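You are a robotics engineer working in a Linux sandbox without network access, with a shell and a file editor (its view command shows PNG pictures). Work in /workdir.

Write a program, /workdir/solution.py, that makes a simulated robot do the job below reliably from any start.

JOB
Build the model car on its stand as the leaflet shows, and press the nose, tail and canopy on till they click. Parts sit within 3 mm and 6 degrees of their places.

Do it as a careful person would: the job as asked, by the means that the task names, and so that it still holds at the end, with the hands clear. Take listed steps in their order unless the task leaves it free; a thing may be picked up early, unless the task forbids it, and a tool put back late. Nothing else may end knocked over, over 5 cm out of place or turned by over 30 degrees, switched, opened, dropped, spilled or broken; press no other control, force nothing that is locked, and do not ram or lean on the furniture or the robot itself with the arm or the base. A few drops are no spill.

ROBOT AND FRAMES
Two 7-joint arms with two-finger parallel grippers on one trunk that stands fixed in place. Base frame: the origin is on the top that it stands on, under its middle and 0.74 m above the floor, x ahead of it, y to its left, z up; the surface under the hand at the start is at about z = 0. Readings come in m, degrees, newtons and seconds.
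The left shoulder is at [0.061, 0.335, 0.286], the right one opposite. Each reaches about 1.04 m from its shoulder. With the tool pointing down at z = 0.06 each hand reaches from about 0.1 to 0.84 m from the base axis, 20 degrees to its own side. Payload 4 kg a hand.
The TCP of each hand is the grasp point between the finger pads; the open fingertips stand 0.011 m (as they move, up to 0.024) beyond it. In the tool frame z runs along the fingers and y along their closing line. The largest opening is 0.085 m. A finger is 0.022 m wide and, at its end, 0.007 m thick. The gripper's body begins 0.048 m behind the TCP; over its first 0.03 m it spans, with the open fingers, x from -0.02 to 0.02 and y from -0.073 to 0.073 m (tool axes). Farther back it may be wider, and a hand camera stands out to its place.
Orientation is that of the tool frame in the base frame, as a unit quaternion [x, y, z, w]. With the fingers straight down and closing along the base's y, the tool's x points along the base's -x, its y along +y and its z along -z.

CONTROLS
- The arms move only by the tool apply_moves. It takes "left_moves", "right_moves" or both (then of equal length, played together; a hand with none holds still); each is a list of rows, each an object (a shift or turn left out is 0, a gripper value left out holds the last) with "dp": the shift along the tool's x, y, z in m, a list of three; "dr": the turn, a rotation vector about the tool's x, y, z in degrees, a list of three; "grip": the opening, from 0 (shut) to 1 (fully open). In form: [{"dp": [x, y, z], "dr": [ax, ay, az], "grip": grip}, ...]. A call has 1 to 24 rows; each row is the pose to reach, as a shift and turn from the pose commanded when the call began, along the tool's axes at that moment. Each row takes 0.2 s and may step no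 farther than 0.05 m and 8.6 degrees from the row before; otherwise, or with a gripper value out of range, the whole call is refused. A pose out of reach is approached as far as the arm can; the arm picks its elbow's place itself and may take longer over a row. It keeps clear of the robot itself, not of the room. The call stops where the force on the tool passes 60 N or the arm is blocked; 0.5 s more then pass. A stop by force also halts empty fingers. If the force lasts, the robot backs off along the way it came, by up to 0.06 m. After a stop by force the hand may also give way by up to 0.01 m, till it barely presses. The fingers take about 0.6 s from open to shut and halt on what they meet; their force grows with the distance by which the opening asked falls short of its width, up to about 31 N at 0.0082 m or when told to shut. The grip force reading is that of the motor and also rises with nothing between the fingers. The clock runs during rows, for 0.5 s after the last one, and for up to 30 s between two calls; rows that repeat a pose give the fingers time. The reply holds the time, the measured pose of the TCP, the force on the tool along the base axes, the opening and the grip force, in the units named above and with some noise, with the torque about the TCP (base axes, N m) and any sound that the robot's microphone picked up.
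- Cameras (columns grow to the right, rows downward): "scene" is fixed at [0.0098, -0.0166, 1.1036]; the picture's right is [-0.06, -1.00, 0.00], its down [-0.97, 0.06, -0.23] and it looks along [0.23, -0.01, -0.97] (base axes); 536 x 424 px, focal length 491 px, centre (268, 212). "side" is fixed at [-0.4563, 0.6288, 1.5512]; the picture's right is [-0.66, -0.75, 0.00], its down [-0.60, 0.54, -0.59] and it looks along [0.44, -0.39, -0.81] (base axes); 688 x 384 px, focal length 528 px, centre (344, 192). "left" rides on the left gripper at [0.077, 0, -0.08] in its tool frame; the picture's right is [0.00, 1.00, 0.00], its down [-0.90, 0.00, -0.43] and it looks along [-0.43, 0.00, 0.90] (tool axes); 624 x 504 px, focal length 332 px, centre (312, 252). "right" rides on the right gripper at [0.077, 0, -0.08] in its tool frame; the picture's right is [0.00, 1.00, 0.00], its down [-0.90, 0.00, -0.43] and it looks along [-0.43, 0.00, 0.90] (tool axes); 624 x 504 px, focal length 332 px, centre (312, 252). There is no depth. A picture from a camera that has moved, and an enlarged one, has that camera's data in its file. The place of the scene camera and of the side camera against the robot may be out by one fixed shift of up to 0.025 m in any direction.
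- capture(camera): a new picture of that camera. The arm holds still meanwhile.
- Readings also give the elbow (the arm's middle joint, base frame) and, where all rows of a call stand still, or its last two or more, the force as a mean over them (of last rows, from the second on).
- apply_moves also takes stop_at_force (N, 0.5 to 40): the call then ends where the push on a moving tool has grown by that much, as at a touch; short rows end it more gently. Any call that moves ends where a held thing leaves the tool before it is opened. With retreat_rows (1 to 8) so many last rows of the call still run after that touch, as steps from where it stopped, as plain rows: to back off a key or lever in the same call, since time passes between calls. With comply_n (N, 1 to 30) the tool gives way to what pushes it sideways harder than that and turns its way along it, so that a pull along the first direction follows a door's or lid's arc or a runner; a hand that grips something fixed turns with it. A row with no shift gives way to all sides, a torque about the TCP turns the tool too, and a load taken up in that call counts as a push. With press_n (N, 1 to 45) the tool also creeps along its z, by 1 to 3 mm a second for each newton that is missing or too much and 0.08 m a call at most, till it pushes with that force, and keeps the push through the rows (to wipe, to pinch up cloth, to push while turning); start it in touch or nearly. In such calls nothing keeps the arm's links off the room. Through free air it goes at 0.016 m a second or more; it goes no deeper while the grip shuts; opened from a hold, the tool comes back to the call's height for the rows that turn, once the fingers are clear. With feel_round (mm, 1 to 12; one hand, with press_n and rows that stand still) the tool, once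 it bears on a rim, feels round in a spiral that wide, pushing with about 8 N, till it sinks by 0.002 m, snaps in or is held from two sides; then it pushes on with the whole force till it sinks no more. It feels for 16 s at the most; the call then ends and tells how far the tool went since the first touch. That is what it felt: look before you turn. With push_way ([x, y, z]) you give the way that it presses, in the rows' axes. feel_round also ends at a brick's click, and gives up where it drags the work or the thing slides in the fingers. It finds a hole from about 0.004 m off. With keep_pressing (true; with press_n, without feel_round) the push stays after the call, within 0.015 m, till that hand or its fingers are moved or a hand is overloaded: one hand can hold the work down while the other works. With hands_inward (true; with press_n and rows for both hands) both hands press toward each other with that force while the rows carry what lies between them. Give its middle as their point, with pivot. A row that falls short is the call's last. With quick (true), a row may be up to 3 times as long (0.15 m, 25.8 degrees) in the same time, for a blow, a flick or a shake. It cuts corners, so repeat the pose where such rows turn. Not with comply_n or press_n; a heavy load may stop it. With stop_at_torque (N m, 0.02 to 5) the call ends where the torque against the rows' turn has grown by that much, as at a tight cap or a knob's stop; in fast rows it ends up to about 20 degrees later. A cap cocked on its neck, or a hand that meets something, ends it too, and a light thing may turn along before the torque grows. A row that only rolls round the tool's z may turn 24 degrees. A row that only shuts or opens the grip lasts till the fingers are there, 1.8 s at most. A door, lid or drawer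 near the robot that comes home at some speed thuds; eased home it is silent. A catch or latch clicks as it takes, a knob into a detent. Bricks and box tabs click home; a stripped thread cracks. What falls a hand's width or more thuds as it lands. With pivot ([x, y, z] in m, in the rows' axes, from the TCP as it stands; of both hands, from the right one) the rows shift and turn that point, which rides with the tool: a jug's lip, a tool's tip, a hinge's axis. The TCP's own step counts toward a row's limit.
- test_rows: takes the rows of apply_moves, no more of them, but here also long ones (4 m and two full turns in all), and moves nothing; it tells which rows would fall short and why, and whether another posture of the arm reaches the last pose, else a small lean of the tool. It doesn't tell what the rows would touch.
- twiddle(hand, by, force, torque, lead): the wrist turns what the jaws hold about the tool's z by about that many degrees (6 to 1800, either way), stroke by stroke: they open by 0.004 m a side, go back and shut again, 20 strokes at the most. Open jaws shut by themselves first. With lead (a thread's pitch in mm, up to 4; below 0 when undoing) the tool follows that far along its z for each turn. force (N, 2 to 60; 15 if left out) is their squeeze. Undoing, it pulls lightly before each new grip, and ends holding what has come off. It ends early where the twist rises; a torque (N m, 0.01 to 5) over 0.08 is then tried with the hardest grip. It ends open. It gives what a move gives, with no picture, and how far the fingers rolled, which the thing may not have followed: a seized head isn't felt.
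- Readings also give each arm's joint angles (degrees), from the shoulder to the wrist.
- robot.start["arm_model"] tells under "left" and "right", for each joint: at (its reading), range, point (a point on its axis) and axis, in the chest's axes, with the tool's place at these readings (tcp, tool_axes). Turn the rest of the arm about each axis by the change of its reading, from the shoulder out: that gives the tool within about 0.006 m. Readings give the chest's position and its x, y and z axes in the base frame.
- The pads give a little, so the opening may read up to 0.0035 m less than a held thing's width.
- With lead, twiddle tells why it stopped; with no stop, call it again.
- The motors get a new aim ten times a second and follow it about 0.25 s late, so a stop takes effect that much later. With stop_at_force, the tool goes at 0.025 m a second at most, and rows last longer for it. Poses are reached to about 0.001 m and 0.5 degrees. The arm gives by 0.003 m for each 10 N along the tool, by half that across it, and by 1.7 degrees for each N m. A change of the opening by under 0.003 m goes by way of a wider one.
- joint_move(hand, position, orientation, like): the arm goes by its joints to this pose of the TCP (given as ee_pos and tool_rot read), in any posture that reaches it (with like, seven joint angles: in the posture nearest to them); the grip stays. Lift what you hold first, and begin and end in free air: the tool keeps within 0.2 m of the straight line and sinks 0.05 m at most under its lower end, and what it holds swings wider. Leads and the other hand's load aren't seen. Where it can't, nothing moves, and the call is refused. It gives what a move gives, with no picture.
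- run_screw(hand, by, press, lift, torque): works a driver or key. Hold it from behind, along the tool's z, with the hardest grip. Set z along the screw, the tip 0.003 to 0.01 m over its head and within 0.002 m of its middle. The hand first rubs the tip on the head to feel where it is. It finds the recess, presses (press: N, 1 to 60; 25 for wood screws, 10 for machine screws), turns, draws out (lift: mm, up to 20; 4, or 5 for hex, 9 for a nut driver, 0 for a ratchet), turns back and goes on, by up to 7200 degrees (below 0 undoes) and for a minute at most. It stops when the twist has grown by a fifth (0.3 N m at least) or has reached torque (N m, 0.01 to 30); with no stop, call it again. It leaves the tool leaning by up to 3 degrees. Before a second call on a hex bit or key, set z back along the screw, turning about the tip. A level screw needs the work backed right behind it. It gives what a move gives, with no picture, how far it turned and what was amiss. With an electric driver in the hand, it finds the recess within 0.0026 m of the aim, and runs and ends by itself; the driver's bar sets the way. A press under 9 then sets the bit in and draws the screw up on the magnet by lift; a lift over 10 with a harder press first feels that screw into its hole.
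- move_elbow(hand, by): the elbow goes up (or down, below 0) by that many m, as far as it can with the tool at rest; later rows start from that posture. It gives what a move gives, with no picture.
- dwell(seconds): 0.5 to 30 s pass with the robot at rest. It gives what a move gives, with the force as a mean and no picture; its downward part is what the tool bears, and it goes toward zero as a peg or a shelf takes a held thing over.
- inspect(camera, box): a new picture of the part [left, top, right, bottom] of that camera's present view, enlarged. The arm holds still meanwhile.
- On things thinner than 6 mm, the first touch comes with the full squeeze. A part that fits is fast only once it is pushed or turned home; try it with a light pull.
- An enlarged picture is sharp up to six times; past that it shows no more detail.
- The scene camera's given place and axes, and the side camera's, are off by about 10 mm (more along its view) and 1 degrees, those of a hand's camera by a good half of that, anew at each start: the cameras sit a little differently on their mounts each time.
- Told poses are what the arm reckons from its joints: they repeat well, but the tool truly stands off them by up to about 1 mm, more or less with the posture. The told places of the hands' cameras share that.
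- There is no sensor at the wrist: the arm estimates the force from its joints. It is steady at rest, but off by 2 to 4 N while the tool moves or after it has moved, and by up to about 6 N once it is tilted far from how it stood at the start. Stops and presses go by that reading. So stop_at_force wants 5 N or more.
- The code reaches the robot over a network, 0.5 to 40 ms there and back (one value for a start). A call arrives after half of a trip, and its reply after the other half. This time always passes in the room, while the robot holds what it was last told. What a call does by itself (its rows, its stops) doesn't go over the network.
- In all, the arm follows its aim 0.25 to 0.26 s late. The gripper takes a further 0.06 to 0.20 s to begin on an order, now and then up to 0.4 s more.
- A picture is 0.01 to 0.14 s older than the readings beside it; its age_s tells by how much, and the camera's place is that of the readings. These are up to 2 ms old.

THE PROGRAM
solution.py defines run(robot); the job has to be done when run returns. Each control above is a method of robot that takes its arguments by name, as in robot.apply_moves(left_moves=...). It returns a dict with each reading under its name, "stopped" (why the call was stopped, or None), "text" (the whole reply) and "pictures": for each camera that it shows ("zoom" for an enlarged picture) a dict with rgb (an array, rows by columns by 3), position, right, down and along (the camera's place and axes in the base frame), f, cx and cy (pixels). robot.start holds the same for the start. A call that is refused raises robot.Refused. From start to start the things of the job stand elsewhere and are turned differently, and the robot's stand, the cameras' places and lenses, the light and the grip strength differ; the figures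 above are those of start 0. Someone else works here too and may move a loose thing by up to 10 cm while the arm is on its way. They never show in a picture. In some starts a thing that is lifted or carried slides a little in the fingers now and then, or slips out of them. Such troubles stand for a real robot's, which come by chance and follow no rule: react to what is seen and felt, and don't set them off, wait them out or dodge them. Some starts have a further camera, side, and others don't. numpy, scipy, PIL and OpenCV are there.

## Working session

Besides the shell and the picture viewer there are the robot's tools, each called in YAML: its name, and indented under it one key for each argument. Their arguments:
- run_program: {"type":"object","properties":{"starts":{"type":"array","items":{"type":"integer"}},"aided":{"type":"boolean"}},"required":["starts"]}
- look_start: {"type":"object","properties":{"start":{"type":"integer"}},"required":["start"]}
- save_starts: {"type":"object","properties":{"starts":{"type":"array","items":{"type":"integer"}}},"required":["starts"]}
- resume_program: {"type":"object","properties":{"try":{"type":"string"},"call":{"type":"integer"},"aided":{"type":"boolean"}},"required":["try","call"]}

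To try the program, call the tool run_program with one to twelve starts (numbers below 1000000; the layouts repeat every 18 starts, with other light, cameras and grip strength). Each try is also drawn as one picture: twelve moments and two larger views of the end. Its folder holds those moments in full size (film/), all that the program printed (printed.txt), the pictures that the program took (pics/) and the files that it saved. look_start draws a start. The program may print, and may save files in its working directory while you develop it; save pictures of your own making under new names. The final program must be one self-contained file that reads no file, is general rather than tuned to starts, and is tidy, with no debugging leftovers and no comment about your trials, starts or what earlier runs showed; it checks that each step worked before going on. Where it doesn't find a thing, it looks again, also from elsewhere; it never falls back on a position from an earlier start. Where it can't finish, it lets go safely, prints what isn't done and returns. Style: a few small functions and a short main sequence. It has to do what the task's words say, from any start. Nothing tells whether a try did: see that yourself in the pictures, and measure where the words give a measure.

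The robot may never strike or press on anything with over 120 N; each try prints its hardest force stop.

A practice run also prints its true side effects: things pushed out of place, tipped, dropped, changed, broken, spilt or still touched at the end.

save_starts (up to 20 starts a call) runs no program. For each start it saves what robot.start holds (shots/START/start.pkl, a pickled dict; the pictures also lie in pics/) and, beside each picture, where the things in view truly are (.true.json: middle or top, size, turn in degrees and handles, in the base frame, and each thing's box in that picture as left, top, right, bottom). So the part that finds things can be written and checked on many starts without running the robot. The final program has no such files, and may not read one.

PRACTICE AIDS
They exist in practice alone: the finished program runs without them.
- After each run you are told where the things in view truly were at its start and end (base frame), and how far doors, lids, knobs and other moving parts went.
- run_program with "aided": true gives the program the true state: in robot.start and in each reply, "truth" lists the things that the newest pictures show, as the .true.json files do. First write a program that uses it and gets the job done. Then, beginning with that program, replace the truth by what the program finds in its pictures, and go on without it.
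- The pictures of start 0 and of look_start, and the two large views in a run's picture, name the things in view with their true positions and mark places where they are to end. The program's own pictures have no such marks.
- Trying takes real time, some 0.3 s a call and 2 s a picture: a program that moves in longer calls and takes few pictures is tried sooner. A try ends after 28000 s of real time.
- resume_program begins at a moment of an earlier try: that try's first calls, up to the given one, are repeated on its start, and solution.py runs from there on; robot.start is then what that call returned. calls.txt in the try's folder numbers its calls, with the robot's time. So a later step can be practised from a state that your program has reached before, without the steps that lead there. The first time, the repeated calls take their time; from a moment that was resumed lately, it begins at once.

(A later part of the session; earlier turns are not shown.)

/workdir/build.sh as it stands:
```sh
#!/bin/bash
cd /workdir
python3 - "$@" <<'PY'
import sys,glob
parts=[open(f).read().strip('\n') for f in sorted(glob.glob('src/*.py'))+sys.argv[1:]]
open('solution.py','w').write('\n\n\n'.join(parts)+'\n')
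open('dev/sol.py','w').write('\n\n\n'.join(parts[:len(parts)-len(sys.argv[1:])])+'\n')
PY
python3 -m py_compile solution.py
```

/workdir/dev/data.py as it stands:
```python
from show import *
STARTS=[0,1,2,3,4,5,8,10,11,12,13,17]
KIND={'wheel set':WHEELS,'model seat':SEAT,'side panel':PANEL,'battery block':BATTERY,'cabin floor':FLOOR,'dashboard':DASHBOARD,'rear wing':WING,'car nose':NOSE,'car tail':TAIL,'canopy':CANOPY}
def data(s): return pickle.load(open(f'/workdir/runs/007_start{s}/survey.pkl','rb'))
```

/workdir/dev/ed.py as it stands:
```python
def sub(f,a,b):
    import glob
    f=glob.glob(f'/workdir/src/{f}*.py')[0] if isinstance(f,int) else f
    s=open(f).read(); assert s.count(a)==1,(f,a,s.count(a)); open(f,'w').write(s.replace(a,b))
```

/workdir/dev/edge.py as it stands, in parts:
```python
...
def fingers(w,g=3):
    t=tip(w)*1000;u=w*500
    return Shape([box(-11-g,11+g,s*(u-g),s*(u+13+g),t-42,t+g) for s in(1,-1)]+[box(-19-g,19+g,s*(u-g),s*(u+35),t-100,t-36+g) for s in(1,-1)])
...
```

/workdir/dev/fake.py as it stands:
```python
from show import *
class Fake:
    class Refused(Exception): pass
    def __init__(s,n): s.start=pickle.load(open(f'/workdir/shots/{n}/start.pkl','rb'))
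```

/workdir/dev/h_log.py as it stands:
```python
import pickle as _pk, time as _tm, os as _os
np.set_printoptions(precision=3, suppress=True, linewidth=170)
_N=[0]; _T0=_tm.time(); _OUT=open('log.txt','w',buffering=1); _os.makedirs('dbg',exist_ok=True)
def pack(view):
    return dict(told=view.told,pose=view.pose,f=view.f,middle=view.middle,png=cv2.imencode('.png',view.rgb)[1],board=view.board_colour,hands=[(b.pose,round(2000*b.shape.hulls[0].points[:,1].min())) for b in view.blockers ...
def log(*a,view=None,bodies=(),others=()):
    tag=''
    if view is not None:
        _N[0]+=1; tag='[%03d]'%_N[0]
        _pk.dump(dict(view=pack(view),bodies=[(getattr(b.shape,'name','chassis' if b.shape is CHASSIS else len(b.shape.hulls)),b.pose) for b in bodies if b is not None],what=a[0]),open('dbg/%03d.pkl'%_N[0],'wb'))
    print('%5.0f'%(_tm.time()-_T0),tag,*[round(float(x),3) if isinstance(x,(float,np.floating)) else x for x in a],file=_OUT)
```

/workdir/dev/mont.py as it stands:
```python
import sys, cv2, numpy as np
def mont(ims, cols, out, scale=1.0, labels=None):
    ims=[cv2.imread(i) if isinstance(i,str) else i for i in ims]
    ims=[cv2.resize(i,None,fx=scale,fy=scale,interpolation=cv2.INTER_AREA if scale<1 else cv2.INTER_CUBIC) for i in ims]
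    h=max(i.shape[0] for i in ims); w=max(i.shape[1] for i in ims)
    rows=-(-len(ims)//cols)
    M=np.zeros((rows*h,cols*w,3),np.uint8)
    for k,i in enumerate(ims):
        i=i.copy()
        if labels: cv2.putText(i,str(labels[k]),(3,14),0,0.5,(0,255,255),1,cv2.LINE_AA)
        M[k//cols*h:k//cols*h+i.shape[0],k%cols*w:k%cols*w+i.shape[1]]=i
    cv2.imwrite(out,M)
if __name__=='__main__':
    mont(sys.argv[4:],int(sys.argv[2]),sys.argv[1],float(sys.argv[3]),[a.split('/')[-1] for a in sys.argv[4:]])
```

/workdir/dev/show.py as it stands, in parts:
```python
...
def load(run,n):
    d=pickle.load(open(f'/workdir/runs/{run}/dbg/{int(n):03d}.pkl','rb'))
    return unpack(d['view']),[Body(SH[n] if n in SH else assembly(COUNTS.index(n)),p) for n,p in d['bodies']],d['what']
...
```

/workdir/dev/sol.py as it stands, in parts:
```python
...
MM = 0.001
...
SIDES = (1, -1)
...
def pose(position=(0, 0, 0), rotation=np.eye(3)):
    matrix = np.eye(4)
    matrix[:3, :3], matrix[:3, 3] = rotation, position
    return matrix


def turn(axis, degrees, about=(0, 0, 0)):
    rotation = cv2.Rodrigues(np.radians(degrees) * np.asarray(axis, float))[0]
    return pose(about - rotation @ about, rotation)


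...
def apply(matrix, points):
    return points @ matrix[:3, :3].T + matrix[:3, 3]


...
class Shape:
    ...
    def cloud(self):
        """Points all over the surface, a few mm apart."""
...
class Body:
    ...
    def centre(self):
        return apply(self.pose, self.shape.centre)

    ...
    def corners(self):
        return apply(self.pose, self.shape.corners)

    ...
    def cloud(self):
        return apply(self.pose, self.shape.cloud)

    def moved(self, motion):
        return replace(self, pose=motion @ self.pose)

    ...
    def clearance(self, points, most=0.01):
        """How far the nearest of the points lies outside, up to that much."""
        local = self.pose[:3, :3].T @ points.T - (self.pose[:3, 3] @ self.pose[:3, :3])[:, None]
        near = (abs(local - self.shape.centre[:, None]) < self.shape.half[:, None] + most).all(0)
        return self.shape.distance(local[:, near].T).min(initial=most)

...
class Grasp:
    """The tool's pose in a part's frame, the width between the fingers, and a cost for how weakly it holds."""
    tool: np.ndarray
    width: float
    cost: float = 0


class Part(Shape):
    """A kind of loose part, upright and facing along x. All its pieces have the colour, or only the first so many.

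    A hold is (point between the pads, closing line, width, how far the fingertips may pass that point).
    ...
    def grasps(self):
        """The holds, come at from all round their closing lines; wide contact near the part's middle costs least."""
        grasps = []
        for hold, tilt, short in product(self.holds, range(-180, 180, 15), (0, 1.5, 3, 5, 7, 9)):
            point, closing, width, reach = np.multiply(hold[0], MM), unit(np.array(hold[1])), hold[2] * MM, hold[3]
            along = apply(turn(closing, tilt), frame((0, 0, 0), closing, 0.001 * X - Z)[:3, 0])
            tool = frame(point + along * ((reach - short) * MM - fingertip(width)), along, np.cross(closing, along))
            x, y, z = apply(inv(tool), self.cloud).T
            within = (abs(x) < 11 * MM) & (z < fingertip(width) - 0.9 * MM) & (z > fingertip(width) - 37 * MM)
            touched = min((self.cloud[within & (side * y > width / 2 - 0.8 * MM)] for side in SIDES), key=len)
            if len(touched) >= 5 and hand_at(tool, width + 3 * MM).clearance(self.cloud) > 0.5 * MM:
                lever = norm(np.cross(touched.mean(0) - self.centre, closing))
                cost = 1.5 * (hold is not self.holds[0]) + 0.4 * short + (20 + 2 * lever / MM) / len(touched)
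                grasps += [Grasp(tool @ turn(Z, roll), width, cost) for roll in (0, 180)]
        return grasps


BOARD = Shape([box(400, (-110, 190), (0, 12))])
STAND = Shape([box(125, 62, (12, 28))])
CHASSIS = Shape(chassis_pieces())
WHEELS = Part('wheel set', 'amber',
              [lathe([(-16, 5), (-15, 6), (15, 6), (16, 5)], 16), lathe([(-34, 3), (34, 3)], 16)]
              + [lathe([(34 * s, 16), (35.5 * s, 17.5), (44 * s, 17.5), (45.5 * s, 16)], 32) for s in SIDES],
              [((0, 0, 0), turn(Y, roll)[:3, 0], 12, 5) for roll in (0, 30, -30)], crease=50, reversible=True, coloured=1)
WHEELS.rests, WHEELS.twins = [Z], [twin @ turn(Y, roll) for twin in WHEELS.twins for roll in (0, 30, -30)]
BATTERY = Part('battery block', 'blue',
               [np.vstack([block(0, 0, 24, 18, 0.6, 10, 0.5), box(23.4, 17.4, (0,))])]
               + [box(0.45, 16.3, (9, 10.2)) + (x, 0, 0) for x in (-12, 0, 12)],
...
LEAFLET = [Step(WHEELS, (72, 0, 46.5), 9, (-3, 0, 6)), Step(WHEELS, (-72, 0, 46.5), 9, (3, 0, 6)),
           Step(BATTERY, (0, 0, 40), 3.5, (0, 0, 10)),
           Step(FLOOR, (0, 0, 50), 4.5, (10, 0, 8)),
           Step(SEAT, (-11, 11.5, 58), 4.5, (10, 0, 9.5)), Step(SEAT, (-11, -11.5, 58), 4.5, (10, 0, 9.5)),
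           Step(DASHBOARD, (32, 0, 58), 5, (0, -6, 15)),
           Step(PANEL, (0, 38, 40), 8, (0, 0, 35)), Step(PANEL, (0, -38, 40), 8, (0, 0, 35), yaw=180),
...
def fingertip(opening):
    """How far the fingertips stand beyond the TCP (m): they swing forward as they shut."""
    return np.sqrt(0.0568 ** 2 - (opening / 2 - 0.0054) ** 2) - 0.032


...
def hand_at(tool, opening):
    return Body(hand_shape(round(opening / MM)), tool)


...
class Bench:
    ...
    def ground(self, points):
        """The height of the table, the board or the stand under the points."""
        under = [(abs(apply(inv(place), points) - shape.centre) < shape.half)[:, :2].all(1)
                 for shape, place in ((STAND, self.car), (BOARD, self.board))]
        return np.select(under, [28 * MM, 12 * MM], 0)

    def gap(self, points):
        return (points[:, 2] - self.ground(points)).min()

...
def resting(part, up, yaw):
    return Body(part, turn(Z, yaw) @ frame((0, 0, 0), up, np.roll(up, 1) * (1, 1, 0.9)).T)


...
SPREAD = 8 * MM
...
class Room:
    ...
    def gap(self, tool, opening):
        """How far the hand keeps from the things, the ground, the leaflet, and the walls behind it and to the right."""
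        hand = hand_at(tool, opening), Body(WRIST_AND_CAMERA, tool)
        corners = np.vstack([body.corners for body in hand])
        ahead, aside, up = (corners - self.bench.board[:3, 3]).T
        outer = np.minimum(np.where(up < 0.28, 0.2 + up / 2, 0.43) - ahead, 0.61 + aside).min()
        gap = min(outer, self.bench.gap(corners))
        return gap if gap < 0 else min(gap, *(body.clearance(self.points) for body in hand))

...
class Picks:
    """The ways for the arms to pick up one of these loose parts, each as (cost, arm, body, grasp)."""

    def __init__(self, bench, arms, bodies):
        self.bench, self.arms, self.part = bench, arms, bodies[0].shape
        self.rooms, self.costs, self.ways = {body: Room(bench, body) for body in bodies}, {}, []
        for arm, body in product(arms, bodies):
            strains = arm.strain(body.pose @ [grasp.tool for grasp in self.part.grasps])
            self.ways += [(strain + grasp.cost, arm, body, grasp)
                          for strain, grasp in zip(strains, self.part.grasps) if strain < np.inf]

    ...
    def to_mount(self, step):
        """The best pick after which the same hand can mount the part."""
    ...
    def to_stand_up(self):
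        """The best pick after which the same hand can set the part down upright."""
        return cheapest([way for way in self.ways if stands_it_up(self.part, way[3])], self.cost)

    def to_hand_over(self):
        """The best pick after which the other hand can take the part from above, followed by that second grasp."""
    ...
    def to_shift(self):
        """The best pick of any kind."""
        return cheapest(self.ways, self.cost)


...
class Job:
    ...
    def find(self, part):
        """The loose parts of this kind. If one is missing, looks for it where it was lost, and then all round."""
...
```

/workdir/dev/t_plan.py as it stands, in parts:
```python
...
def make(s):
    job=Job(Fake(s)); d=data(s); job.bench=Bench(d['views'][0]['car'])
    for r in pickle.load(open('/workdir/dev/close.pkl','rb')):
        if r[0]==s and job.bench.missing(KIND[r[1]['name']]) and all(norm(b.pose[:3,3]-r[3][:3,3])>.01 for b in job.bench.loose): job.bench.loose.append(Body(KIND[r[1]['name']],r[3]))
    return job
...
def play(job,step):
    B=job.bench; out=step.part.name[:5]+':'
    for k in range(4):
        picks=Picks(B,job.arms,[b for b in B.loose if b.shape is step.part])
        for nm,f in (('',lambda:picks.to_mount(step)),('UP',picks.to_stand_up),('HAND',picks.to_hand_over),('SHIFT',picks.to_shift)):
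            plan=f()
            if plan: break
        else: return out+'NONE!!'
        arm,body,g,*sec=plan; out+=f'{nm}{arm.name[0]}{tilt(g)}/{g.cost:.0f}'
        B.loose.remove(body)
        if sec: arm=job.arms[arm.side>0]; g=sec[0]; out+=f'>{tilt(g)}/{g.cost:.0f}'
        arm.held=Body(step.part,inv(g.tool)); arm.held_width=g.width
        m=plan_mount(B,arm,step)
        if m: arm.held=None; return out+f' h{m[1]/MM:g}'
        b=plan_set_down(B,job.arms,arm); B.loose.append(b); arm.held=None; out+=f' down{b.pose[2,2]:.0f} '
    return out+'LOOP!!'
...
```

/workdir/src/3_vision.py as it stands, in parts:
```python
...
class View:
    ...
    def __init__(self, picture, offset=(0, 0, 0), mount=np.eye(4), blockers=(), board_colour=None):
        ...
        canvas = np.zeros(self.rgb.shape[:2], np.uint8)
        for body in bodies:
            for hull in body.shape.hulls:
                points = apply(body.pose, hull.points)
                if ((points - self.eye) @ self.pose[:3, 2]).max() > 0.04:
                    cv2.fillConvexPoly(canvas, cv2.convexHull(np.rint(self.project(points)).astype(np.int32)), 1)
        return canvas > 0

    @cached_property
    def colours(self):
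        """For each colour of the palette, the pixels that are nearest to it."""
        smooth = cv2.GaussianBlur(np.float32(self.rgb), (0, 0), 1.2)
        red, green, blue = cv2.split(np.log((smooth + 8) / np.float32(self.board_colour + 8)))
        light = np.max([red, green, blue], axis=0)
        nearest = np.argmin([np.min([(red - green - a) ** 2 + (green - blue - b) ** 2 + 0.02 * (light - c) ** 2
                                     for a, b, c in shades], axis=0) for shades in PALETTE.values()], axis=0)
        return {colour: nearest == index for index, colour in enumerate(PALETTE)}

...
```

```bash
cd /workdir && python3 - <<'E'
import json,glob
for s in range(18):
    T={}
    for f in glob.glob(f'shots/{s}/pics/*.true.json'):
        d=json.load(open(f)); d=d if isinstance(d,list) else d.get('things',d)
        for t in d:
            if 'leaflet' in t['name'] or 'stand' in t['name']: T[t['name']]=t
    if s==0: print(T)
    if len(T)==2: 
        a,b=T['car leaflet'],T['chassis stand']; print(s,[round(x-y,3) for x,y in zip(a['middle'],b['middle'])][:2],b['middle'][:2],end=' | ')
E
cat > dev/t_mc.py <<'E'
from t_plan import *
from multiprocessing import Pool
import collections
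def rest_on(B,b):
    """lowest centre over leans about the nearest board edge"""
    opts=[]
    for ax in (X,Y):
        for lean in range(-36,37,2):
            c=b.moved(turn(ax,lean,b.centre)); c=c.moved(pose(-Z*B.gap(c.cloud))); opts.append((c.centre[2]+1e-6*abs(lean),ax,lean,c))
    def descend(ax):
        L=[o for o in opts if o[1] is ax]; i=18
        while True:
            j=min((k for k in (i-1,i,i+1) if 0<=k<len(L)),key=lambda k:L[k][0])
            if j==i: return L[i]
            i=j
    return min(descend(X),descend(Y),key=lambda o:o[0])[3]
JOBS={}
def one(a):
    seed,upright=a; rng=np.random.default_rng(seed); s=[3,3,3,0,8,11][seed%6]; k=[1,2,3,5,6,8,9,10,11,12][seed//6%10]
    if s not in JOBS: JOBS[s]=make(s)
    job=JOBS[s]; B=job.bench; st=LEAFLET[k]; B.done=k
    while True:
        x,y=rng.uniform(-0.23,0.22),rng.uniform(-0.5,0.5)
        ups=[u for u in st.part.rests if (u[2]>0.9)==upright] or [Z]
        b=resting(st.part,ups[rng.integers(len(ups))],rng.uniform(0,360)); b=b.moved(pose(np.array([x,y,0.1])+B.car[:3,3]-b.centre))
        far=b.corners[:,0].max()-B.car[0,3]
        if B.ground(b.cloud).max()>0.02 or far>(0.21 if abs(y)<0.22 else 0.25) or min(norm(b.cloud[:,:2]-c,axis=1).min() for c in ((0,0),(.06,.335),(.06,-.335)))<0.06: continue
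        b=rest_on(B,b); break
    B.loose=[b]
    for arm in job.arms: arm.held=None
    try: o=play(job,st)
    except Setback: o=st.part.name+':X!!'
    return seed,s,o,round(x,2),round(y,2),b.pose[2,:3].round(2),round(np.degrees(np.arctan2(b.pose[1,0],b.pose[0,0])))
if __name__=='__main__':
    seeds=range(int(sys.argv[2])) if len(sys.argv)==3 else map(int,sys.argv[3:])
    res=Pool(2).map(one,[(i,sys.argv[1]=='up') for i in seeds],3)
    bad=[r for r in res if '!!' in r[2]]
    for r in sorted(bad,key=lambda r:r[2])[:45]: print(*r)
    print(len(bad),'of',len(res),'SKEW',sum('SKEW' in r[2] for r in res),collections.Counter(r[2][:5] for r in bad)); print(*[r[0] for r in bad])
E
cd dev; time OMP_NUM_THREADS=1 python3 t_mc.py up 600
```

```text
{'car leaflet': {'name': 'car leaflet', 'centre': [0.624, -0.053, 0.133], 'size': [0.42, 0.193, 0.265], 'yaw': -92.0, 'tilt': 0, 'foot_top_z': [0.0, 0.265], 'box': [0, 230, 337, 504]}}
10 8 batte:NONE!! 0.2 -0.29 [-0.16 -0.3   0.94] -63
191 11 batte:NONE!! 0.21 0.29 [-0.19  0.14  0.97] 37
488 3 batte:NONE!! -0.22 -0.48 [0. 0. 1.] -36
551 11 batte:NONE!! 0.2 -0.28 [-0.07 -0.34  0.94] -79
136 8 cabin:NONE!! -0.17 -0.43 [0. 0. 1.] 42
197 11 cabin:NONE!! 0.19 0.29 [-0.01 -0.03  1.  ] -72
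494 3 cabin:NONE!! 0.17 0.3 [0. 0. 1.] -81
53 11 canop:NONE!! 0.19 -0.4 [ 0.02 -0.03  1.  ] -120
291 0 canop:NONE!! -0.14 -0.02 [0. 0. 1.] -92
531 0 canop:NONE!! 0.15 0.43 [0. 0. 1.] 179
592 8 canop:NONE!! -0.19 -0.44 [0. 0. 1.] 99
147 0 dashb:NONE!! 0.22 0.28 [0. 0. 1.] -132
265 3 dashb:NONE!! -0.09 -0.41 [0.11 0.29 0.95] -70
504 3 dashb:NONE!! -0.22 -0.48 [0. 0. 1.] -146
566 3 dashb:NONE!! 0.21 0.31 [-0.12  0.25  0.96] 64
97 3 nose:NONE!! -0.22 -0.45 [0. 0. 1.] 126
98 3 nose:NONE!! 0.19 0.35 [-0.25  0.12  0.96] 27
580 8 nose:NONE!! -0.21 -0.4 [0. 0. 1.] 22
115 3 rear :NONE!! 0.09 0.1 [0. 0. 1.] -164
119 11 rear :NONE!! 0.2 0.23 [-0.13 -0.28  0.95] -66
239 11 rear :NONE!! -0.22 -0.26 [0. 0. 1.] -103
295 3 rear :NONE!! -0.17 -0.44 [0. 0. 1.] -14
359 11 rear :NONE!! 0.2 0.32 [-0.15 -0.27  0.95] -63
419 11 rear :NONE!! 0.21 0.28 [0. 0. 1.] 168
476 3 rear :NONE!! -0.21 -0.06 [0. 0. 1.] -4
535 3 rear :NONE!! -0.23 -0.47 [0. 0. 1.] 146
82 8 seat:NONE!! 0.22 0.35 [0. 0. 1.] 78
440 3 seat:NONE!! 0.21 -0.43 [0. 0. 1.] 134
330 3 side :NONE!! 0.21 0.42 [0. 0. 1.] -63
452 3 side :NONE!! 0.2 -0.47 [0. 0. 1.] -75
406 8 tail:NONE!! -0.2 -0.42 [0. 0. 1.] -7
462 3 tail:NONE!! 0.21 -0.36 [0.2  0.05 0.98] 166
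464 3 tail:NONE!! -0.15 -0.45 [0. 0. 1.] 173
586 8 tail:NONE!! -0.12 0.03 [ 0.28 -0.    0.96] 1
183 0 wheel:NONE!! 0.2 0.4 [0. 0. 1.] -112
363 0 wheel:NONE!! 0.2 0.41 [0.01 0.07 1.  ] -175
542 3 wheel:NONE!! 0.21 0.4 [0. 0. 1.] 7
545 11 wheel:NONE!! 0.21 0.44 [0. 0. 1.] 27
38 of 600 SKEW 0 Counter({'rear ': 8, 'batte': 4, 'canop': 4, 'dashb': 4, 'wheel': 4, 'tail:': 4, 'nose:': 3, 'cabin': 3, 'seat:': 2, 'side ': 2})
10 53 82 97 98 115 119 136 147 183 191 197 239 265 291 295 330 359 363 406 419 440 452 462 464 476 488 494 504 531 535 542 545 551 566 580 586 592Traceback (most recent call last):
  File "<stdin>", line 10, in <module>
KeyError: 'middle'

real	2m1.654s
user	3m59.016s
sys	0m0.617s
```

```bash
cd /workdir && python3 - <<'E'
import json,glob
for s in range(18):
    T={}
    for f in glob.glob(f'shots/{s}/pics/*.true.json'):
        d=json.load(open(f)); d=d if isinstance(d,list) else d.get('things',d)
        for t in d:
            if 'leaflet' in t['name'] or 'stand' in t['name']: T[t['name']]=t
    if len(T)==2: 
        a,b=T['car leaflet'],T['chassis stand']; print(s,[round(x-y,3) for x,y in zip(a['centre'],b['centre'])][:2],b['centre'][:2],end=' | ')
E
PYTHONPATH=dev python3 - <<'E'
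from ed import sub
sub(2,'''    """The tool's pose in a part's frame, the width between the fingers, and a cost for how weakly it holds."""
    tool: np.ndarray
    width: float
    cost: float = 0
''','''    """The tool's pose in a part's frame, the width between the fingers, and a cost for how weakly it holds.

    Fingers that come askew turn the part into line as they shut; the tool's pose is then the straightened one.
    """
    tool: np.ndarray
    width: float
    cost: float = 0
    straightened: np.ndarray = None
''')
sub(2,'''        return grasps

''','''        return grasps

    @cached_property
    def skewed_grasps(self):
        """The firmer grasps, leaned or rolled as far as the part still fits between the open fingers."""
        grasps = [Grasp(grasp.tool @ turn(axis, side * angle, (fingertip(grasp.width) - 3 * MM) * Z),
                        grasp.width, grasp.cost + angle / 8, grasp.tool)
                  for grasp in self.grasps if grasp.cost < 7
                  for axis, angle in ((X, 8), (X, 16), (X, 24), (Z, 10)) for side in SIDES]
        return [grasp for grasp in grasps if hand_at(grasp.tool, grasp.width + SPREAD).clearance(self.cloud) > MM
                and min(len(self.touched(grasp.tool, grasp.width - 6 * MM, side)) for side in SIDES) >= 5]

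''')
sub(2,'''            x, y, z = apply(inv(tool), self.cloud).T
            within = (abs(x) < 11 * MM) & (z < fingertip(width) - 0.9 * MM) & (z > fingertip(width) - 37 * MM)
            touched = min((self.cloud[within & (side * y > width / 2 - 0.8 * MM)] for side in SIDES), key=len)
''','''            touched = min((self.touched(tool, width, side) for side in SIDES), key=len)
''')
sub(2,'''    @cached_property
    def grasps(self):''','''    def touched(self, tool, width, side):
        """The points of the surface that the pad on this side meets as it shuts to that width."""
        x, y, z = apply(inv(tool), self.cloud).T
        depth = fingertip(width) - z
        return self.cloud[(abs(x) < 11 * MM) & (depth > 0.9 * MM) & (depth < 37 * MM) & (side * y > width / 2 - 0.8 * MM)]

    @cached_property
    def grasps(self):''')
sub(7,'''    def __init__(self, bench, arms, bodies):
        self.bench, self.arms, self.part = bench, arms, bodies[0].shape
''','''    def __init__(self, bench, arms, bodies, askew=False):
        self.bench, self.arms, self.part = bench, arms, bodies[0].shape
        grasps = self.part.skewed_grasps if askew else self.part.grasps
''')
sub(7,'''[grasp.tool for grasp in self.part.grasps])
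            self.ways += [(strain + grasp.cost, arm, body, grasp)
                          for strain, grasp in zip(strains, self.part.grasps) if strain < np.inf]''','''[grasp.tool for grasp in grasps])
            self.ways += [(strain + grasp.cost, arm, body, grasp) for strain, grasp in zip(strains, grasps) if strain < np.inf]''')
sub(7,"np.where(up < 0.28, 0.2 + up / 2, 0.43)","np.where(up < 0.28, np.where(abs(aside) < 0.26, 0.2, 0.25) + up / 2, 0.43)")
sub('dev/t_plan.py',"('SHIFT',picks.to_shift))","('SHIFT',picks.to_shift),('SKEW',lambda:Picks(B,job.arms,list(picks.rooms),True).to_shift()))")
E
./build.sh dev/h_log.py; cd dev;  time OMP_NUM_THREADS=1 python3 t_mc.py up 10 53 82 97 98 115 119 136 147 183 191 197 239 265 291 295 330 359 363 406 419 440 452 462 464 476 488 494 504 531 535 542 545 551 566 580 586 592; python3 t_plan.py 11 | tail -1 | tr '|' '\n' | tail -2
```

```text
1 [0.329, 0.037] [0.305, -0.045] | 2 [0.322, 0.008] [0.305, 0.105] | 3 [0.314, -0.024] [0.305, 0.005] | 4 [0.324, -0.007] [0.305, -0.195] | 5 [0.315, 0.0] [0.305, -0.095] | 6 [0.315, 0.0] [0.305, 0.005] | 7 [0.329, 0.013] [0.305, 0.005] | 9 [0.317, -0.011] [0.305, -0.045] | 11 [0.315, 0.0] [0.305, 0.005] | 12 [0.316, -0.019] [0.305, 0.005] | 15 [0.322, 0.014] [0.305, 0.005] | 488 3 batte:NONE!! -0.22 -0.48 [0. 0. 1.] -36
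136 8 cabin:NONE!! -0.17 -0.43 [0. 0. 1.] 42
291 0 canop:NONE!! -0.14 -0.02 [0. 0. 1.] -92
531 0 canop:NONE!! 0.15 0.43 [0. 0. 1.] 179
592 8 canop:NONE!! -0.19 -0.44 [0. 0. 1.] 99
147 0 dashb:NONE!! 0.22 0.28 [0. 0. 1.] -132
504 3 dashb:NONE!! -0.22 -0.48 [0. 0. 1.] -146
97 3 nose:NONE!! -0.22 -0.45 [0. 0. 1.] 126
580 8 nose:NONE!! -0.21 -0.4 [0. 0. 1.] 22
419 11 rear :NONE!! 0.21 0.28 [0. 0. 1.] 168
10 of 37 SKEW 10 Counter({'canop': 3, 'nose:': 2, 'dashb': 2, 'cabin': 1, 'rear ': 1, 'batte': 1})
97 136 147 291 419 488 504 531 580 592
 canop:SKEWl47/9 down1 l0/2 h4 
 rear :r0/1 h0
real	0m35.174s
user	1m8.259s
sys	0m0.313s
```

```bash
cd /workdir && PYTHONPATH=dev python3 - <<'E'
from ed import sub
sub(5,"""        self.held, self.held_width = body.moved(inv(self.tool)), max(self.opening, grasp.width)
""","""        self.held = body.moved(inv(self.tool)) if grasp.straightened is None else replace(body, pose=inv(grasp.straightened))
        self.held_width = max(self.opening, grasp.width)
""")
sub(8,"""        picks = Picks(self.bench, self.arms, self.find(step.part))
        plan = picks.to_mount(step) or picks.to_stand_up() or picks.to_hand_over() or picks.to_shift()
""","""        bodies = self.find(step.part)
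        picks = Picks(self.bench, self.arms, bodies)
        plan = (picks.to_mount(step) or picks.to_stand_up() or picks.to_hand_over() or picks.to_shift()
                or Picks(self.bench, self.arms, bodies, askew=True).to_shift())
""")
sub(7,"abs(aside) < 0.26","abs(aside) < 0.27")
E
./build.sh dev/h_log.py; grep -E "\[14[0-6]\]|gripped|SETB" runs/014_start16/log.txt | tail -12 | sed -E 's/ +/ /g' | cut -c1-150;  OMP_NUM_THREADS=1 python3 dev/show.py 014_start16 4 0.7 20 142 144 145
```

```text
 575 gripped 0.058 0.058 23.9 [-1.2 1.2 0.3] [ 0.009 0.048 -0.111]
 629 gripped 0.059 0.059 23.9 [-0.2 1.1 2.2] [-0.192 -0.495 0.319]
 667 [140] car 0.673 [0.046 0.336 0.011] [-0. -0. -0.091]
 669 [141] mounted canopy 0.892 [0.104 0.033 0.344] [-0.091 -0.041 0.161] 0.892 [0.229 0.048 0.654]
 676 [142] before pick 0.899 [0.305 1. 2.674] [-6.848 -5.847 0.784]
 680 gripped 0.0 0.024 17.5 [-3.6 -3.8 6.6] [ 0.958 -1.977 3.193]
 684 SETBACK the rear wing was not caught
 687 [143] survey [ 0.365 -0.423 0. ] None
 690 [144] found rear wing 0.842 [ 0.463 -0.399 0.015] [-0.007 -0.245 0.969]
 695 [145] before pick 0.889 [0.66 0.28 1.025] [-1.799 -0.311 -0.052]
 698 gripped 0.024 0.024 24.1 [0.8 0.2 1.5] [ 0.558 -0.355 -0.226]
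 701 [146] held 0.95 [-0.083 -0.753 0.52 ] [-0.2 -0.68 1.042]
```

View /workdir/v/a.png

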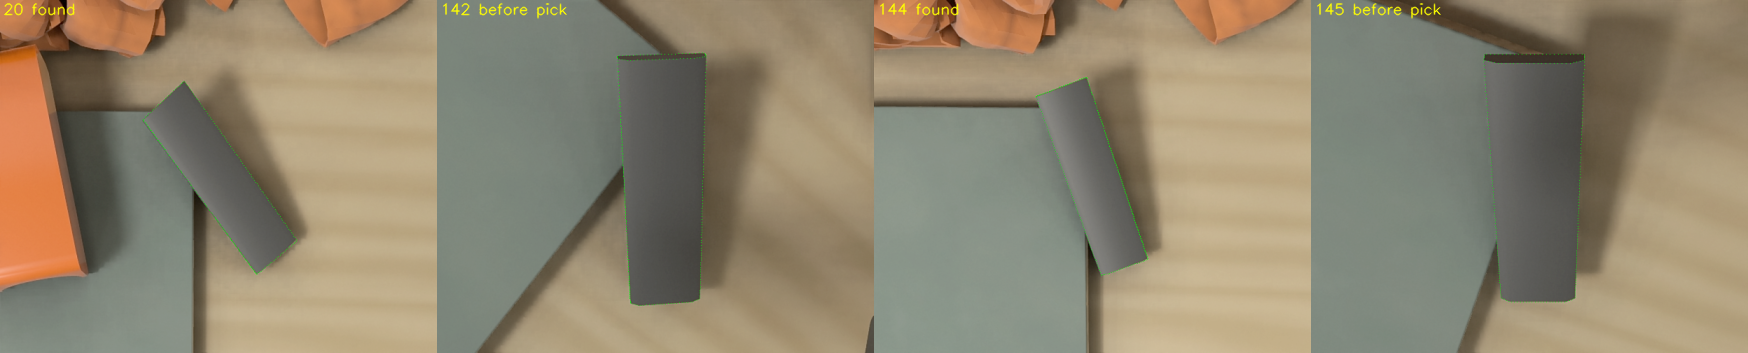

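```bash
cd /workdir && rm -rf src_015 && cp -r src src_015
```

```text
(no output)
```

run_program:
  starts: [1,2,4,5,8,11,15]

```text
start 1: the program ran to its end; ended at 779 s after 453 calls; force stops 0; side effects: none; picture: runs/015_start1/film.png
truly, at the start (base frame, m): wheel set middle [0.425, 0.311, 0.029], turned -90.0 degrees; model seat middle [0.414, 0.232, 0.027], turned -123.0 degrees; side panel middle [0.362, -0.195, 0.03], turned 0.0 degrees; wheel set middle [0.288, 0.47, 0.018], turned 62.0 degrees; model seat middle [0.377, 0.387, 0.015], turned 167.0 degrees; side panel middle [0.436, -0.025, 0.03], turned 163.0 degrees; battery block middle [0.451, 0.373, 0.012], turned 57.0 degrees; cabin floor middle [0.431, 0.122, 0.02], turned -170.0 degrees; dashboard middle [0.327, 0.202, 0.022], turned 14.0 degrees; rear wing middle [0.41, -0.348, 0.021], turned -170.0 degrees; car nose middle [0.176, -0.135, 0.026], turned 19.0 degrees; car tail middle [0.182, -0.281, 0.029], turned 178.0 degrees; canopy middle [0.214, -0.419, 0.025], turned 84.0 degrees; chassis stand middle [0.305, -0.045, 0.04], turned -90.0 degrees; coupe board middle [0.345, -0.045, 0.008], turned -90.0 degrees; car leaflet middle [0.634, -0.008, 0.133], turned -90.0 degrees
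truly, at the end (base frame, m): wheel set middle [0.305, -0.116, 0.046], turned -90.0 degrees; model seat middle [0.293, -0.032, 0.073], turned -90.0 degrees; side panel middle [0.267, -0.045, 0.058], turned -90.0 degrees; wheel set middle [0.305, 0.028, 0.046], turned 90.0 degrees; model seat middle [0.316, -0.032, 0.073], turned -91.0 degrees; side panel middle [0.343, -0.045, 0.058], turned 90.0 degrees; battery block middle [0.305, -0.045, 0.045], turned -90.0 degrees; cabin floor middle [0.305, -0.045, 0.058], turned -90.0 degrees; dashboard middle [0.304, -0.074, 0.068], turned -90.0 degrees; rear wing middle [0.305, 0.049, 0.084], turned -90.0 degrees; car nose middle [0.305, -0.124, 0.058], turned -90.0 degrees; car tail middle [0.305, 0.034, 0.061], turned -90.0 degrees; canopy middle [0.305, -0.045, 0.083], turned -90.0 degrees; green t-shirt middle [0.627, 0.329, 0.046], its own corners (two of the hem, then the upper outer ends) [[0.725, 0.286, 0.002], [0.693, 0.305, 0.002], [0.724, 0.369, 0.031], [0.723, 0.355, 0.004]], the middle of its top edge [0.568, 0.35, 0.079], 13% lying open; orange t-shirt middle [0.615, -0.402, 0.044], its own corners (two of the hem, then the upper outer ends) [[0.521, -0.41, 0.003], [0.625, -0.383, 0.002], [0.534, -0.531, 0.012], [0.546, -0.343, 0.001]], the middle of its top edge [0.725, -0.434, 0.004], 12% lying open
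The car is built.

start 2: the program ran to its end; ended at 1449 s after 632 calls; force stops 0; side effects: none; picture: runs/015_start2/film.png
truly, at the start (base frame, m): wheel set middle [0.428, 0.521, 0.024], turned -165.0 degrees; model seat middle [0.478, 0.384, 0.027], turned 168.0 degrees; side panel middle [0.472, 0.156, 0.03], turned 76.0 degrees; wheel set middle [0.301, 0.402, 0.03], turned 6.0 degrees; model seat middle [0.166, 0.288, 0.014], turned 13.0 degrees; side panel middle [0.167, 0.001, 0.018], turned 106.0 degrees; battery block middle [0.327, 0.549, 0.005], turned 128.0 degrees; cabin floor middle [0.153, 0.404, 0.008], turned 103.0 degrees; dashboard middle [0.164, 0.183, 0.01], turned -93.0 degrees; rear wing middle [0.332, -0.21, 0.021], turned -160.0 degrees; car nose middle [0.227, -0.123, 0.03], turned 178.0 degrees; car tail middle [0.454, -0.151, 0.033], turned 39.0 degrees; canopy middle [0.208, -0.236, 0.027], turned 162.0 degrees; car leaflet middle [0.627, 0.113, 0.133], turned -89.0 degrees; chassis stand middle [0.305, 0.105, 0.04], turned -90.0 degrees; coupe board middle [0.345, 0.105, 0.008], turned -90.0 degrees
truly, at the end (base frame, m): wheel set middle [0.305, 0.032, 0.046], turned 90.0 degrees; model seat middle [0.316, 0.118, 0.073], turned -89.0 degrees; side panel middle [0.343, 0.104, 0.058], turned 90.0 degrees; wheel set middle [0.305, 0.176, 0.046], turned -90.0 degrees; model seat middle [0.293, 0.117, 0.073], turned -90.0 degrees; side panel middle [0.267, 0.104, 0.058], turned -90.0 degrees; battery block middle [0.305, 0.104, 0.045], turned 90.0 degrees; cabin floor middle [0.305, 0.104, 0.058], turned -89.0 degrees; dashboard middle [0.306, 0.075, 0.068], turned -89.0 degrees; rear wing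 middle [0.305, 0.198, 0.084], turned 90.0 degrees; car nose middle [0.305, 0.025, 0.058], turned -90.0 degrees; car tail middle [0.305, 0.183, 0.061], turned -90.0 degrees; canopy middle [0.305, 0.104, 0.083], turned -90.0 degrees; orange t-shirt middle [0.615, -0.252, 0.044], its own corners (two of the hem, then the upper outer ends) [[0.521, -0.26, 0.003], [0.625, -0.233, 0.002], [0.534, -0.381, 0.012], [0.546, -0.193, 0.001]], the middle of its top edge [0.725, -0.284, 0.004], 12% lying open; green t-shirt middle [0.627, 0.479, 0.046], its own corners (two of the hem, then the upper outer ends) [[0.725, 0.436, 0.002], [0.693, 0.455, 0.002], [0.724, 0.519, 0.031], [0.723, 0.505, 0.004]], the middle of its top edge [0.568, 0.5, 0.079], 13% lying open
The car is built.

start 4: the program ran to its end; ended at 1106 s after 563 calls; force stops 0; side effects: none; picture: runs/015_start4/film.png
truly, at the start (base frame, m): wheel set middle [0.419, 0.253, 0.018], turned -38.0 degrees; model seat middle [0.4, 0.006, 0.027], turned 109.0 degrees; side panel middle [0.322, -0.01, 0.03], turned -19.0 degrees; wheel set middle [0.205, -0.098, 0.03], turned -177.0 degrees; model seat middle [0.32, 0.119, 0.027], turned 146.0 degrees; side panel middle [0.162, -0.406, 0.024], turned 45.0 degrees; battery block middle [0.116, -0.098, 0.005], turned -49.0 degrees; cabin floor middle [0.26, 0.214, 0.018], turned 109.0 degrees; dashboard middle [0.341, 0.2, 0.022], turned 171.0 degrees; rear wing middle [0.444, -0.252, 0.021], turned 103.0 degrees; car nose middle [0.443, -0.578, 0.03], turned -174.0 degrees; car tail middle [0.389, -0.454, 0.033], turned -90.0 degrees; canopy middle [0.28, -0.403, 0.027], turned -120.0 degrees; orange t-shirt middle [0.615, -0.552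, 0.044], its own corners (two of the hem, then the upper outer ends) [[0.521, -0.56, 0.003], [0.625, -0.533, 0.002], [0.534, -0.681, 0.012], [0.546, -0.493, 0.001]], the middle of its top edge [0.725, -0.584, 0.004], 12% lying open; car leaflet middle [0.629, -0.202, 0.133], turned -91.0 degrees; chassis stand middle [0.305, -0.195, 0.04], turned -90.0 degrees
truly, at the end (base frame, m): wheel set middle [0.305, -0.123, 0.046], turned -90.0 degrees; model seat middle [0.316, -0.182, 0.073], turned -90.0 degrees; side panel middle [0.267, -0.195, 0.058], turned -90.0 degrees; wheel set middle [0.304, -0.267, 0.046], turned 90.0 degrees; model seat middle [0.293, -0.182, 0.073], turned -90.0 degrees; side panel middle [0.343, -0.195, 0.058], turned 90.0 degrees; battery block middle [0.305, -0.195, 0.045], turned 90.0 degrees; cabin floor middle [0.305, -0.195, 0.058], turned -90.0 degrees; dashboard middle [0.304, -0.225, 0.068], turned -90.0 degrees; rear wing middle [0.305, -0.101, 0.084], turned -90.0 degrees; car nose middle [0.305, -0.274, 0.058], turned -90.0 degrees; car tail middle [0.305, -0.116, 0.061], turned -90.0 degrees; canopy middle [0.305, -0.195, 0.083], turned -90.0 degrees; green t-shirt middle [0.627, 0.179, 0.046], its own corners (two of the hem, then the upper outer ends) [[0.725, 0.136, 0.002], [0.693, 0.155, 0.002], [0.724, 0.219, 0.031], [0.723, 0.205, 0.004]], the middle of its top edge [0.568, 0.2, 0.079], 13% lying open; orange t-shirt middle [0.615, -0.552, 0.044], its own corners (two of the hem, then the upper outer ends) [[0.521, -0.56, 0.003], [0.625, -0.533, 0.002], [0.534, -0.681, 0.012], [0.546, -0.493, 0.001]], the middle of its top edge [0.725, -0.584, 0.004], 12% lying open
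The car is built.

start 5: the program ran to its end; ended at 743 s after 427 calls; force stops 0; side effects: none; picture: runs/015_start5/film.png
truly, at the start (base frame, m): wheel set middle [0.463, 0.328, 0.024], turned -154.0 degrees; model seat middle [0.202, 0.119, 0.027], turned 16.0 degrees; side panel middle [0.285, 0.101, 0.03], turned 67.0 degrees; wheel set middle [0.397, 0.208, 0.03], turned 89.0 degrees; model seat middle [0.372, 0.339, 0.009], turned -7.0 degrees; side panel middle [0.428, -0.158, 0.03], turned -129.0 degrees; battery block middle [0.463, 0.124, 0.017], turned 38.0 degrees; cabin floor middle [0.204, 0.196, 0.02], turned -7.0 degrees; dashboard middle [0.163, 0.008, 0.01], turned -160.0 degrees; rear wing middle [0.417, -0.285, 0.021], turned 75.0 degrees; car nose middle [0.389, -0.394, 0.03], turned -159.0 degrees; car tail middle [0.314, -0.515, 0.029], turned -176.0 degrees; canopy middle [0.151, -0.124, 0.015], turned 106.0 degrees; car leaflet middle [0.62, -0.095, 0.133], turned -90.0 degrees; green t-shirt middle [0.626, 0.279, 0.046], its own corners (two of the hem, then the upper outer ends) [[0.725, 0.237, 0.002], [0.693, 0.255, 0.002], [0.723, 0.319, 0.031], [0.722, 0.305, 0.004]], the middle of its top edge [0.568, 0.301, 0.079], 13% lying open; chassis stand middle [0.305, -0.095, 0.04], turned -90.0 degrees
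truly, at the end (base frame, m): wheel set middle [0.305, -0.167, 0.046], turned 90.0 degrees; model seat middle [0.316, -0.082, 0.073], turned -90.0 degrees; side panel middle [0.343, -0.095, 0.058], turned 90.0 degrees; wheel set middle [0.305, -0.023, 0.046], turned -90.0 degrees; model seat middle [0.293, -0.082, 0.073], turned -90.0 degrees; side panel middle [0.267, -0.095, 0.058], turned -90.0 degrees; battery block middle [0.305, -0.095, 0.045], turned -90.0 degrees; cabin floor middle [0.305, -0.095, 0.058], turned -90.0 degrees; dashboard middle [0.304, -0.125, 0.068], turned -90.0 degrees; rear wing middle [0.305, -0.001, 0.084], turned 90.0 degrees; car nose middle [0.305, -0.174, 0.058], turned -90.0 degrees; car tail middle [0.305, -0.016, 0.061], turned -90.0 degrees; canopy middle [0.305, -0.095, 0.083], turned -90.0 degrees; green t-shirt middle [0.626, 0.279, 0.046], its own corners (two of the hem, then the upper outer ends) [[0.725, 0.237, 0.002], [0.693, 0.255, 0.002], [0.723, 0.319, 0.031], [0.722, 0.305, 0.004]], the middle of its top edge [0.568, 0.301, 0.079], 13% lying open; orange t-shirt middle [0.615, -0.452, 0.044], its own corners (two of the hem, then the upper outer ends) [[0.521, -0.46, 0.003], [0.626, -0.433, 0.002], [0.534, -0.581, 0.012], [0.546, -0.392, 0.001]], the middle of its top edge [0.725, -0.484, 0.004], 12% lying open
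The car is built.

start 8: the program ran to its end; ended at 3330 s after 1352 calls; force stops 0; side effects: none; picture: runs/015_start8/film.png
truly, at the start (base frame, m): wheel set middle [0.408, 0.342, 0.03], turned 77.0 degrees; model seat middle [0.35, -0.105, 0.027], turned -108.0 degrees; side panel middle [0.384, 0.076, 0.03], turned -31.0 degrees; wheel set middle [0.091, 0.2, 0.018], turned 125.0 degrees; model seat middle [0.416, -0.061, 0.027], turned 145.0 degrees; side panel middle [0.105, 0.024, 0.018], turned -80.0 degrees; battery block middle [0.383, 0.202, 0.017], turned 66.0 degrees; cabin floor middle [0.261, 0.239, 0.02], turned -23.0 degrees; dashboard middle [0.276, 0.366, 0.018], turned -173.0 degrees; rear wing middle [0.387, -0.342, 0.021], turned -175.0 degrees; car nose middle [0.279, -0.23, 0.03], turned -1.0 degrees; car tail middle [0.37, -0.255, 0.033], turned -90.0 degrees; canopy middle [0.286, -0.449, 0.026], turned 153.0 degrees; car leaflet middle [0.563, -0.037, 0.133], turned -89.0 degrees; orange t-shirt middle [0.565, -0.402, 0.044], its own corners (two of the hem, then the upper outer ends) [[0.471, -0.41, 0.003], [0.576, -0.383, 0.002], [0.484, -0.531, 0.012], [0.496, -0.342, 0.001]], the middle of its top edge [0.675, -0.434, 0.004], 12% lying open; green t-shirt middle [0.576, 0.329, 0.046], its own corners (two of the hem, then the upper outer ends) [[0.675, 0.287, 0.002], [0.643, 0.305, 0.002], [0.673, 0.369, 0.031], [0.672, 0.355, 0.004]], the middle of its top edge [0.518, 0.351, 0.079], 13% lying open
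truly, at the end (base frame, m): wheel set middle [0.262, -0.116, 0.046], turned -90.0 degrees; model seat middle [0.275, -0.031, 0.073], turned -90.0 degrees; side panel middle [0.384, 0.076, 0.03], turned -31.0 degrees; wheel set middle [0.262, 0.028, 0.046], turned 91.0 degrees; model seat middle [0.252, -0.031, 0.073], turned -90.0 degrees; side panel middle [0.105, 0.024, 0.018], turned -80.0 degrees; cabin floor middle [0.264, -0.044, 0.058], turned -90.0 degrees; dashboard middle [0.276, 0.366, 0.018], turned -173.0 degrees; rear wing middle [0.387, -0.342, 0.021], turned -175.0 degrees; car nose middle [0.279, -0.23, 0.03], turned -1.0 degrees; car tail middle [0.37, -0.255, 0.033], turned -90.0 degrees; canopy middle [0.286, -0.449, 0.026], turned 153.0 degrees; green t-shirt middle [0.576, 0.329, 0.046], its own corners (two of the hem, then the upper outer ends) [[0.675, 0.287, 0.002], [0.643, 0.305, 0.002], [0.673, 0.369, 0.031], [0.672, 0.355, 0.004]], the middle of its top edge [0.518, 0.351, 0.079], 13% lying open; orange t-shirt middle [0.565, -0.402, 0.044], its own corners (two of the hem, then the upper outer ends) [[0.471, -0.41, 0.003], [0.576, -0.383, 0.002], [0.484, -0.531, 0.012], [0.496, -0.342, 0.001]], the middle of its top edge [0.675, -0.434, 0.004], 12% lying open
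Stopped: no dashboard is to be seen. Not mounted: dashboard, side panel, side panel, nose, tail, canopy, rear wing.

start 11: the program ran to its end; ended at 671 s after 402 calls; force stops 0; side effects: cm canopy is still touched; picture: runs/015_start11/film.png
truly, at the start (base frame, m): wheel set middle [0.452, 0.183, 0.03], turned 68.0 degrees; model seat middle [0.214, 0.433, 0.009], turned -172.0 degrees; side panel middle [0.219, 0.175, 0.03], turned -176.0 degrees; wheel set middle [0.44, 0.258, 0.03], turned 95.0 degrees; model seat middle [0.21, -0.025, 0.027], turned 148.0 degrees; side panel middle [0.432, -0.103, 0.03], turned -30.0 degrees; battery block middle [0.339, 0.317, 0.017], turned 117.0 degrees; cabin floor middle [0.38, 0.456, 0.008], turned 96.0 degrees; dashboard middle [0.201, 0.357, 0.022], turned -34.0 degrees; rear wing middle [0.464, -0.33, 0.021], turned -113.0 degrees; car nose middle [0.16, -0.177, 0.025], turned -49.0 degrees; car tail middle [0.344, -0.328, 0.033], turned 75.0 degrees; canopy middle [0.187, -0.345, 0.025], turned -80.0 degrees; car leaflet middle [0.62, 0.005, 0.133], turned -90.0 degrees; chassis stand middle [0.305, 0.005, 0.04], turned -90.0 degrees; coupe board middle [0.345, 0.005, 0.008], turned -90.0 degrees
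truly, at the end (base frame, m): wheel set middle [0.305, -0.067, 0.046], turned 90.0 degrees; model seat middle [0.293, 0.019, 0.073], turned -90.0 degrees; side panel middle [0.267, 0.006, 0.058], turned -90.0 degrees; wheel set middle [0.306, 0.078, 0.046], turned 90.0 degrees; model seat middle [0.316, 0.019, 0.073], turned -90.0 degrees; side panel middle [0.343, 0.005, 0.058], turned 90.0 degrees; battery block middle [0.305, 0.006, 0.045], turned 90.0 degrees; cabin floor middle [0.305, 0.006, 0.058], turned -90.0 degrees; dashboard middle [0.306, -0.024, 0.068], turned -90.0 degrees; rear wing middle [0.464, -0.33, 0.021], turned -113.0 degrees; car nose middle [0.305, -0.073, 0.058], turned -90.0 degrees; car tail middle [0.305, 0.085, 0.061], turned -90.0 degrees; canopy middle [0.185, -0.348, 0.405], turned -85.0 degrees; orange t-shirt middle [0.615, -0.352, 0.044], its own corners (two of the hem, then the upper outer ends) [[0.521, -0.36, 0.003], [0.626, -0.333, 0.002], [0.534, -0.481, 0.012], [0.546, -0.292, 0.001]], the middle of its top edge [0.725, -0.384, 0.004], 12% lying open
Stopped: the left arm refused: it found no way there; nothing moved. Not mounted: canopy, rear wing.

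start 15: the program ran to its end; ended at 861 s after 439 calls; force stops 0; side effects: none; picture: runs/015_start15/film.png
truly, at the start (base frame, m): wheel set middle [0.398, 0.422, 0.024], turned -168.0 degrees; model seat middle [0.208, -0.143, 0.027], turned -140.0 degrees; side panel middle [0.449, 0.191, 0.03], turned 110.0 degrees; wheel set middle [0.135, 0.253, 0.018], turned 94.0 degrees; model seat middle [0.388, 0.167, 0.027], turned -90.0 degrees; side panel middle [0.476, -0.029, 0.03], turned -117.0 degrees; battery block middle [0.198, 0.188, 0.017], turned 88.0 degrees; cabin floor middle [0.32, 0.325, 0.02], turned -90.0 degrees; dashboard middle [0.252, 0.375, 0.022], turned 15.0 degrees; rear wing middle [0.491, -0.389, 0.016], turned 180.0 degrees; car nose middle [0.162, -0.034, 0.024], turned -129.0 degrees; car tail middle [0.457, -0.263, 0.033], turned 48.0 degrees; canopy middle [0.263, -0.253, 0.027], turned 88.0 degrees; car leaflet middle [0.627, 0.019, 0.133], turned -90.0 degrees; chassis stand middle [0.305, 0.005, 0.04], turned -90.0 degrees; coupe board middle [0.345, 0.005, 0.008], turned -90.0 degrees
truly, at the end (base frame, m): wheel set middle [0.305, -0.066, 0.046], turned -90.0 degrees; model seat middle [0.294, 0.019, 0.073], turned -90.0 degrees; side panel middle [0.343, 0.006, 0.058], turned 90.0 degrees; wheel set middle [0.305, 0.077, 0.046], turned 90.0 degrees; model seat middle [0.317, 0.019, 0.073], turned -90.0 degrees; side panel middle [0.267, 0.006, 0.058], turned -90.0 degrees; battery block middle [0.305, 0.005, 0.045], turned 89.0 degrees; cabin floor middle [0.306, 0.006, 0.058], turned -90.0 degrees; dashboard middle [0.306, -0.024, 0.068], turned -90.0 degrees; rear wing middle [0.305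, 0.099, 0.084], turned -90.0 degrees; car nose middle [0.305, -0.073, 0.058], turned -90.0 degrees; car tail middle [0.305, 0.085, 0.061], turned -90.0 degrees; canopy middle [0.305, 0.006, 0.083], turned -90.0 degrees; green t-shirt middle [0.626, 0.379, 0.046], its own corners (two of the hem, then the upper outer ends) [[0.725, 0.337, 0.002], [0.693, 0.355, 0.002], [0.723, 0.419, 0.031], [0.722, 0.405, 0.004]], the middle of its top edge [0.568, 0.401, 0.079], 13% lying open; orange t-shirt middle [0.615, -0.352, 0.044], its own corners (two of the hem, then the upper outer ends) [[0.521, -0.36, 0.003], [0.626, -0.333, 0.002], [0.534, -0.481, 0.012], [0.546, -0.292, 0.001]], the middle of its top edge [0.725, -0.384, 0.004], 12% lying open
The car is built.
```

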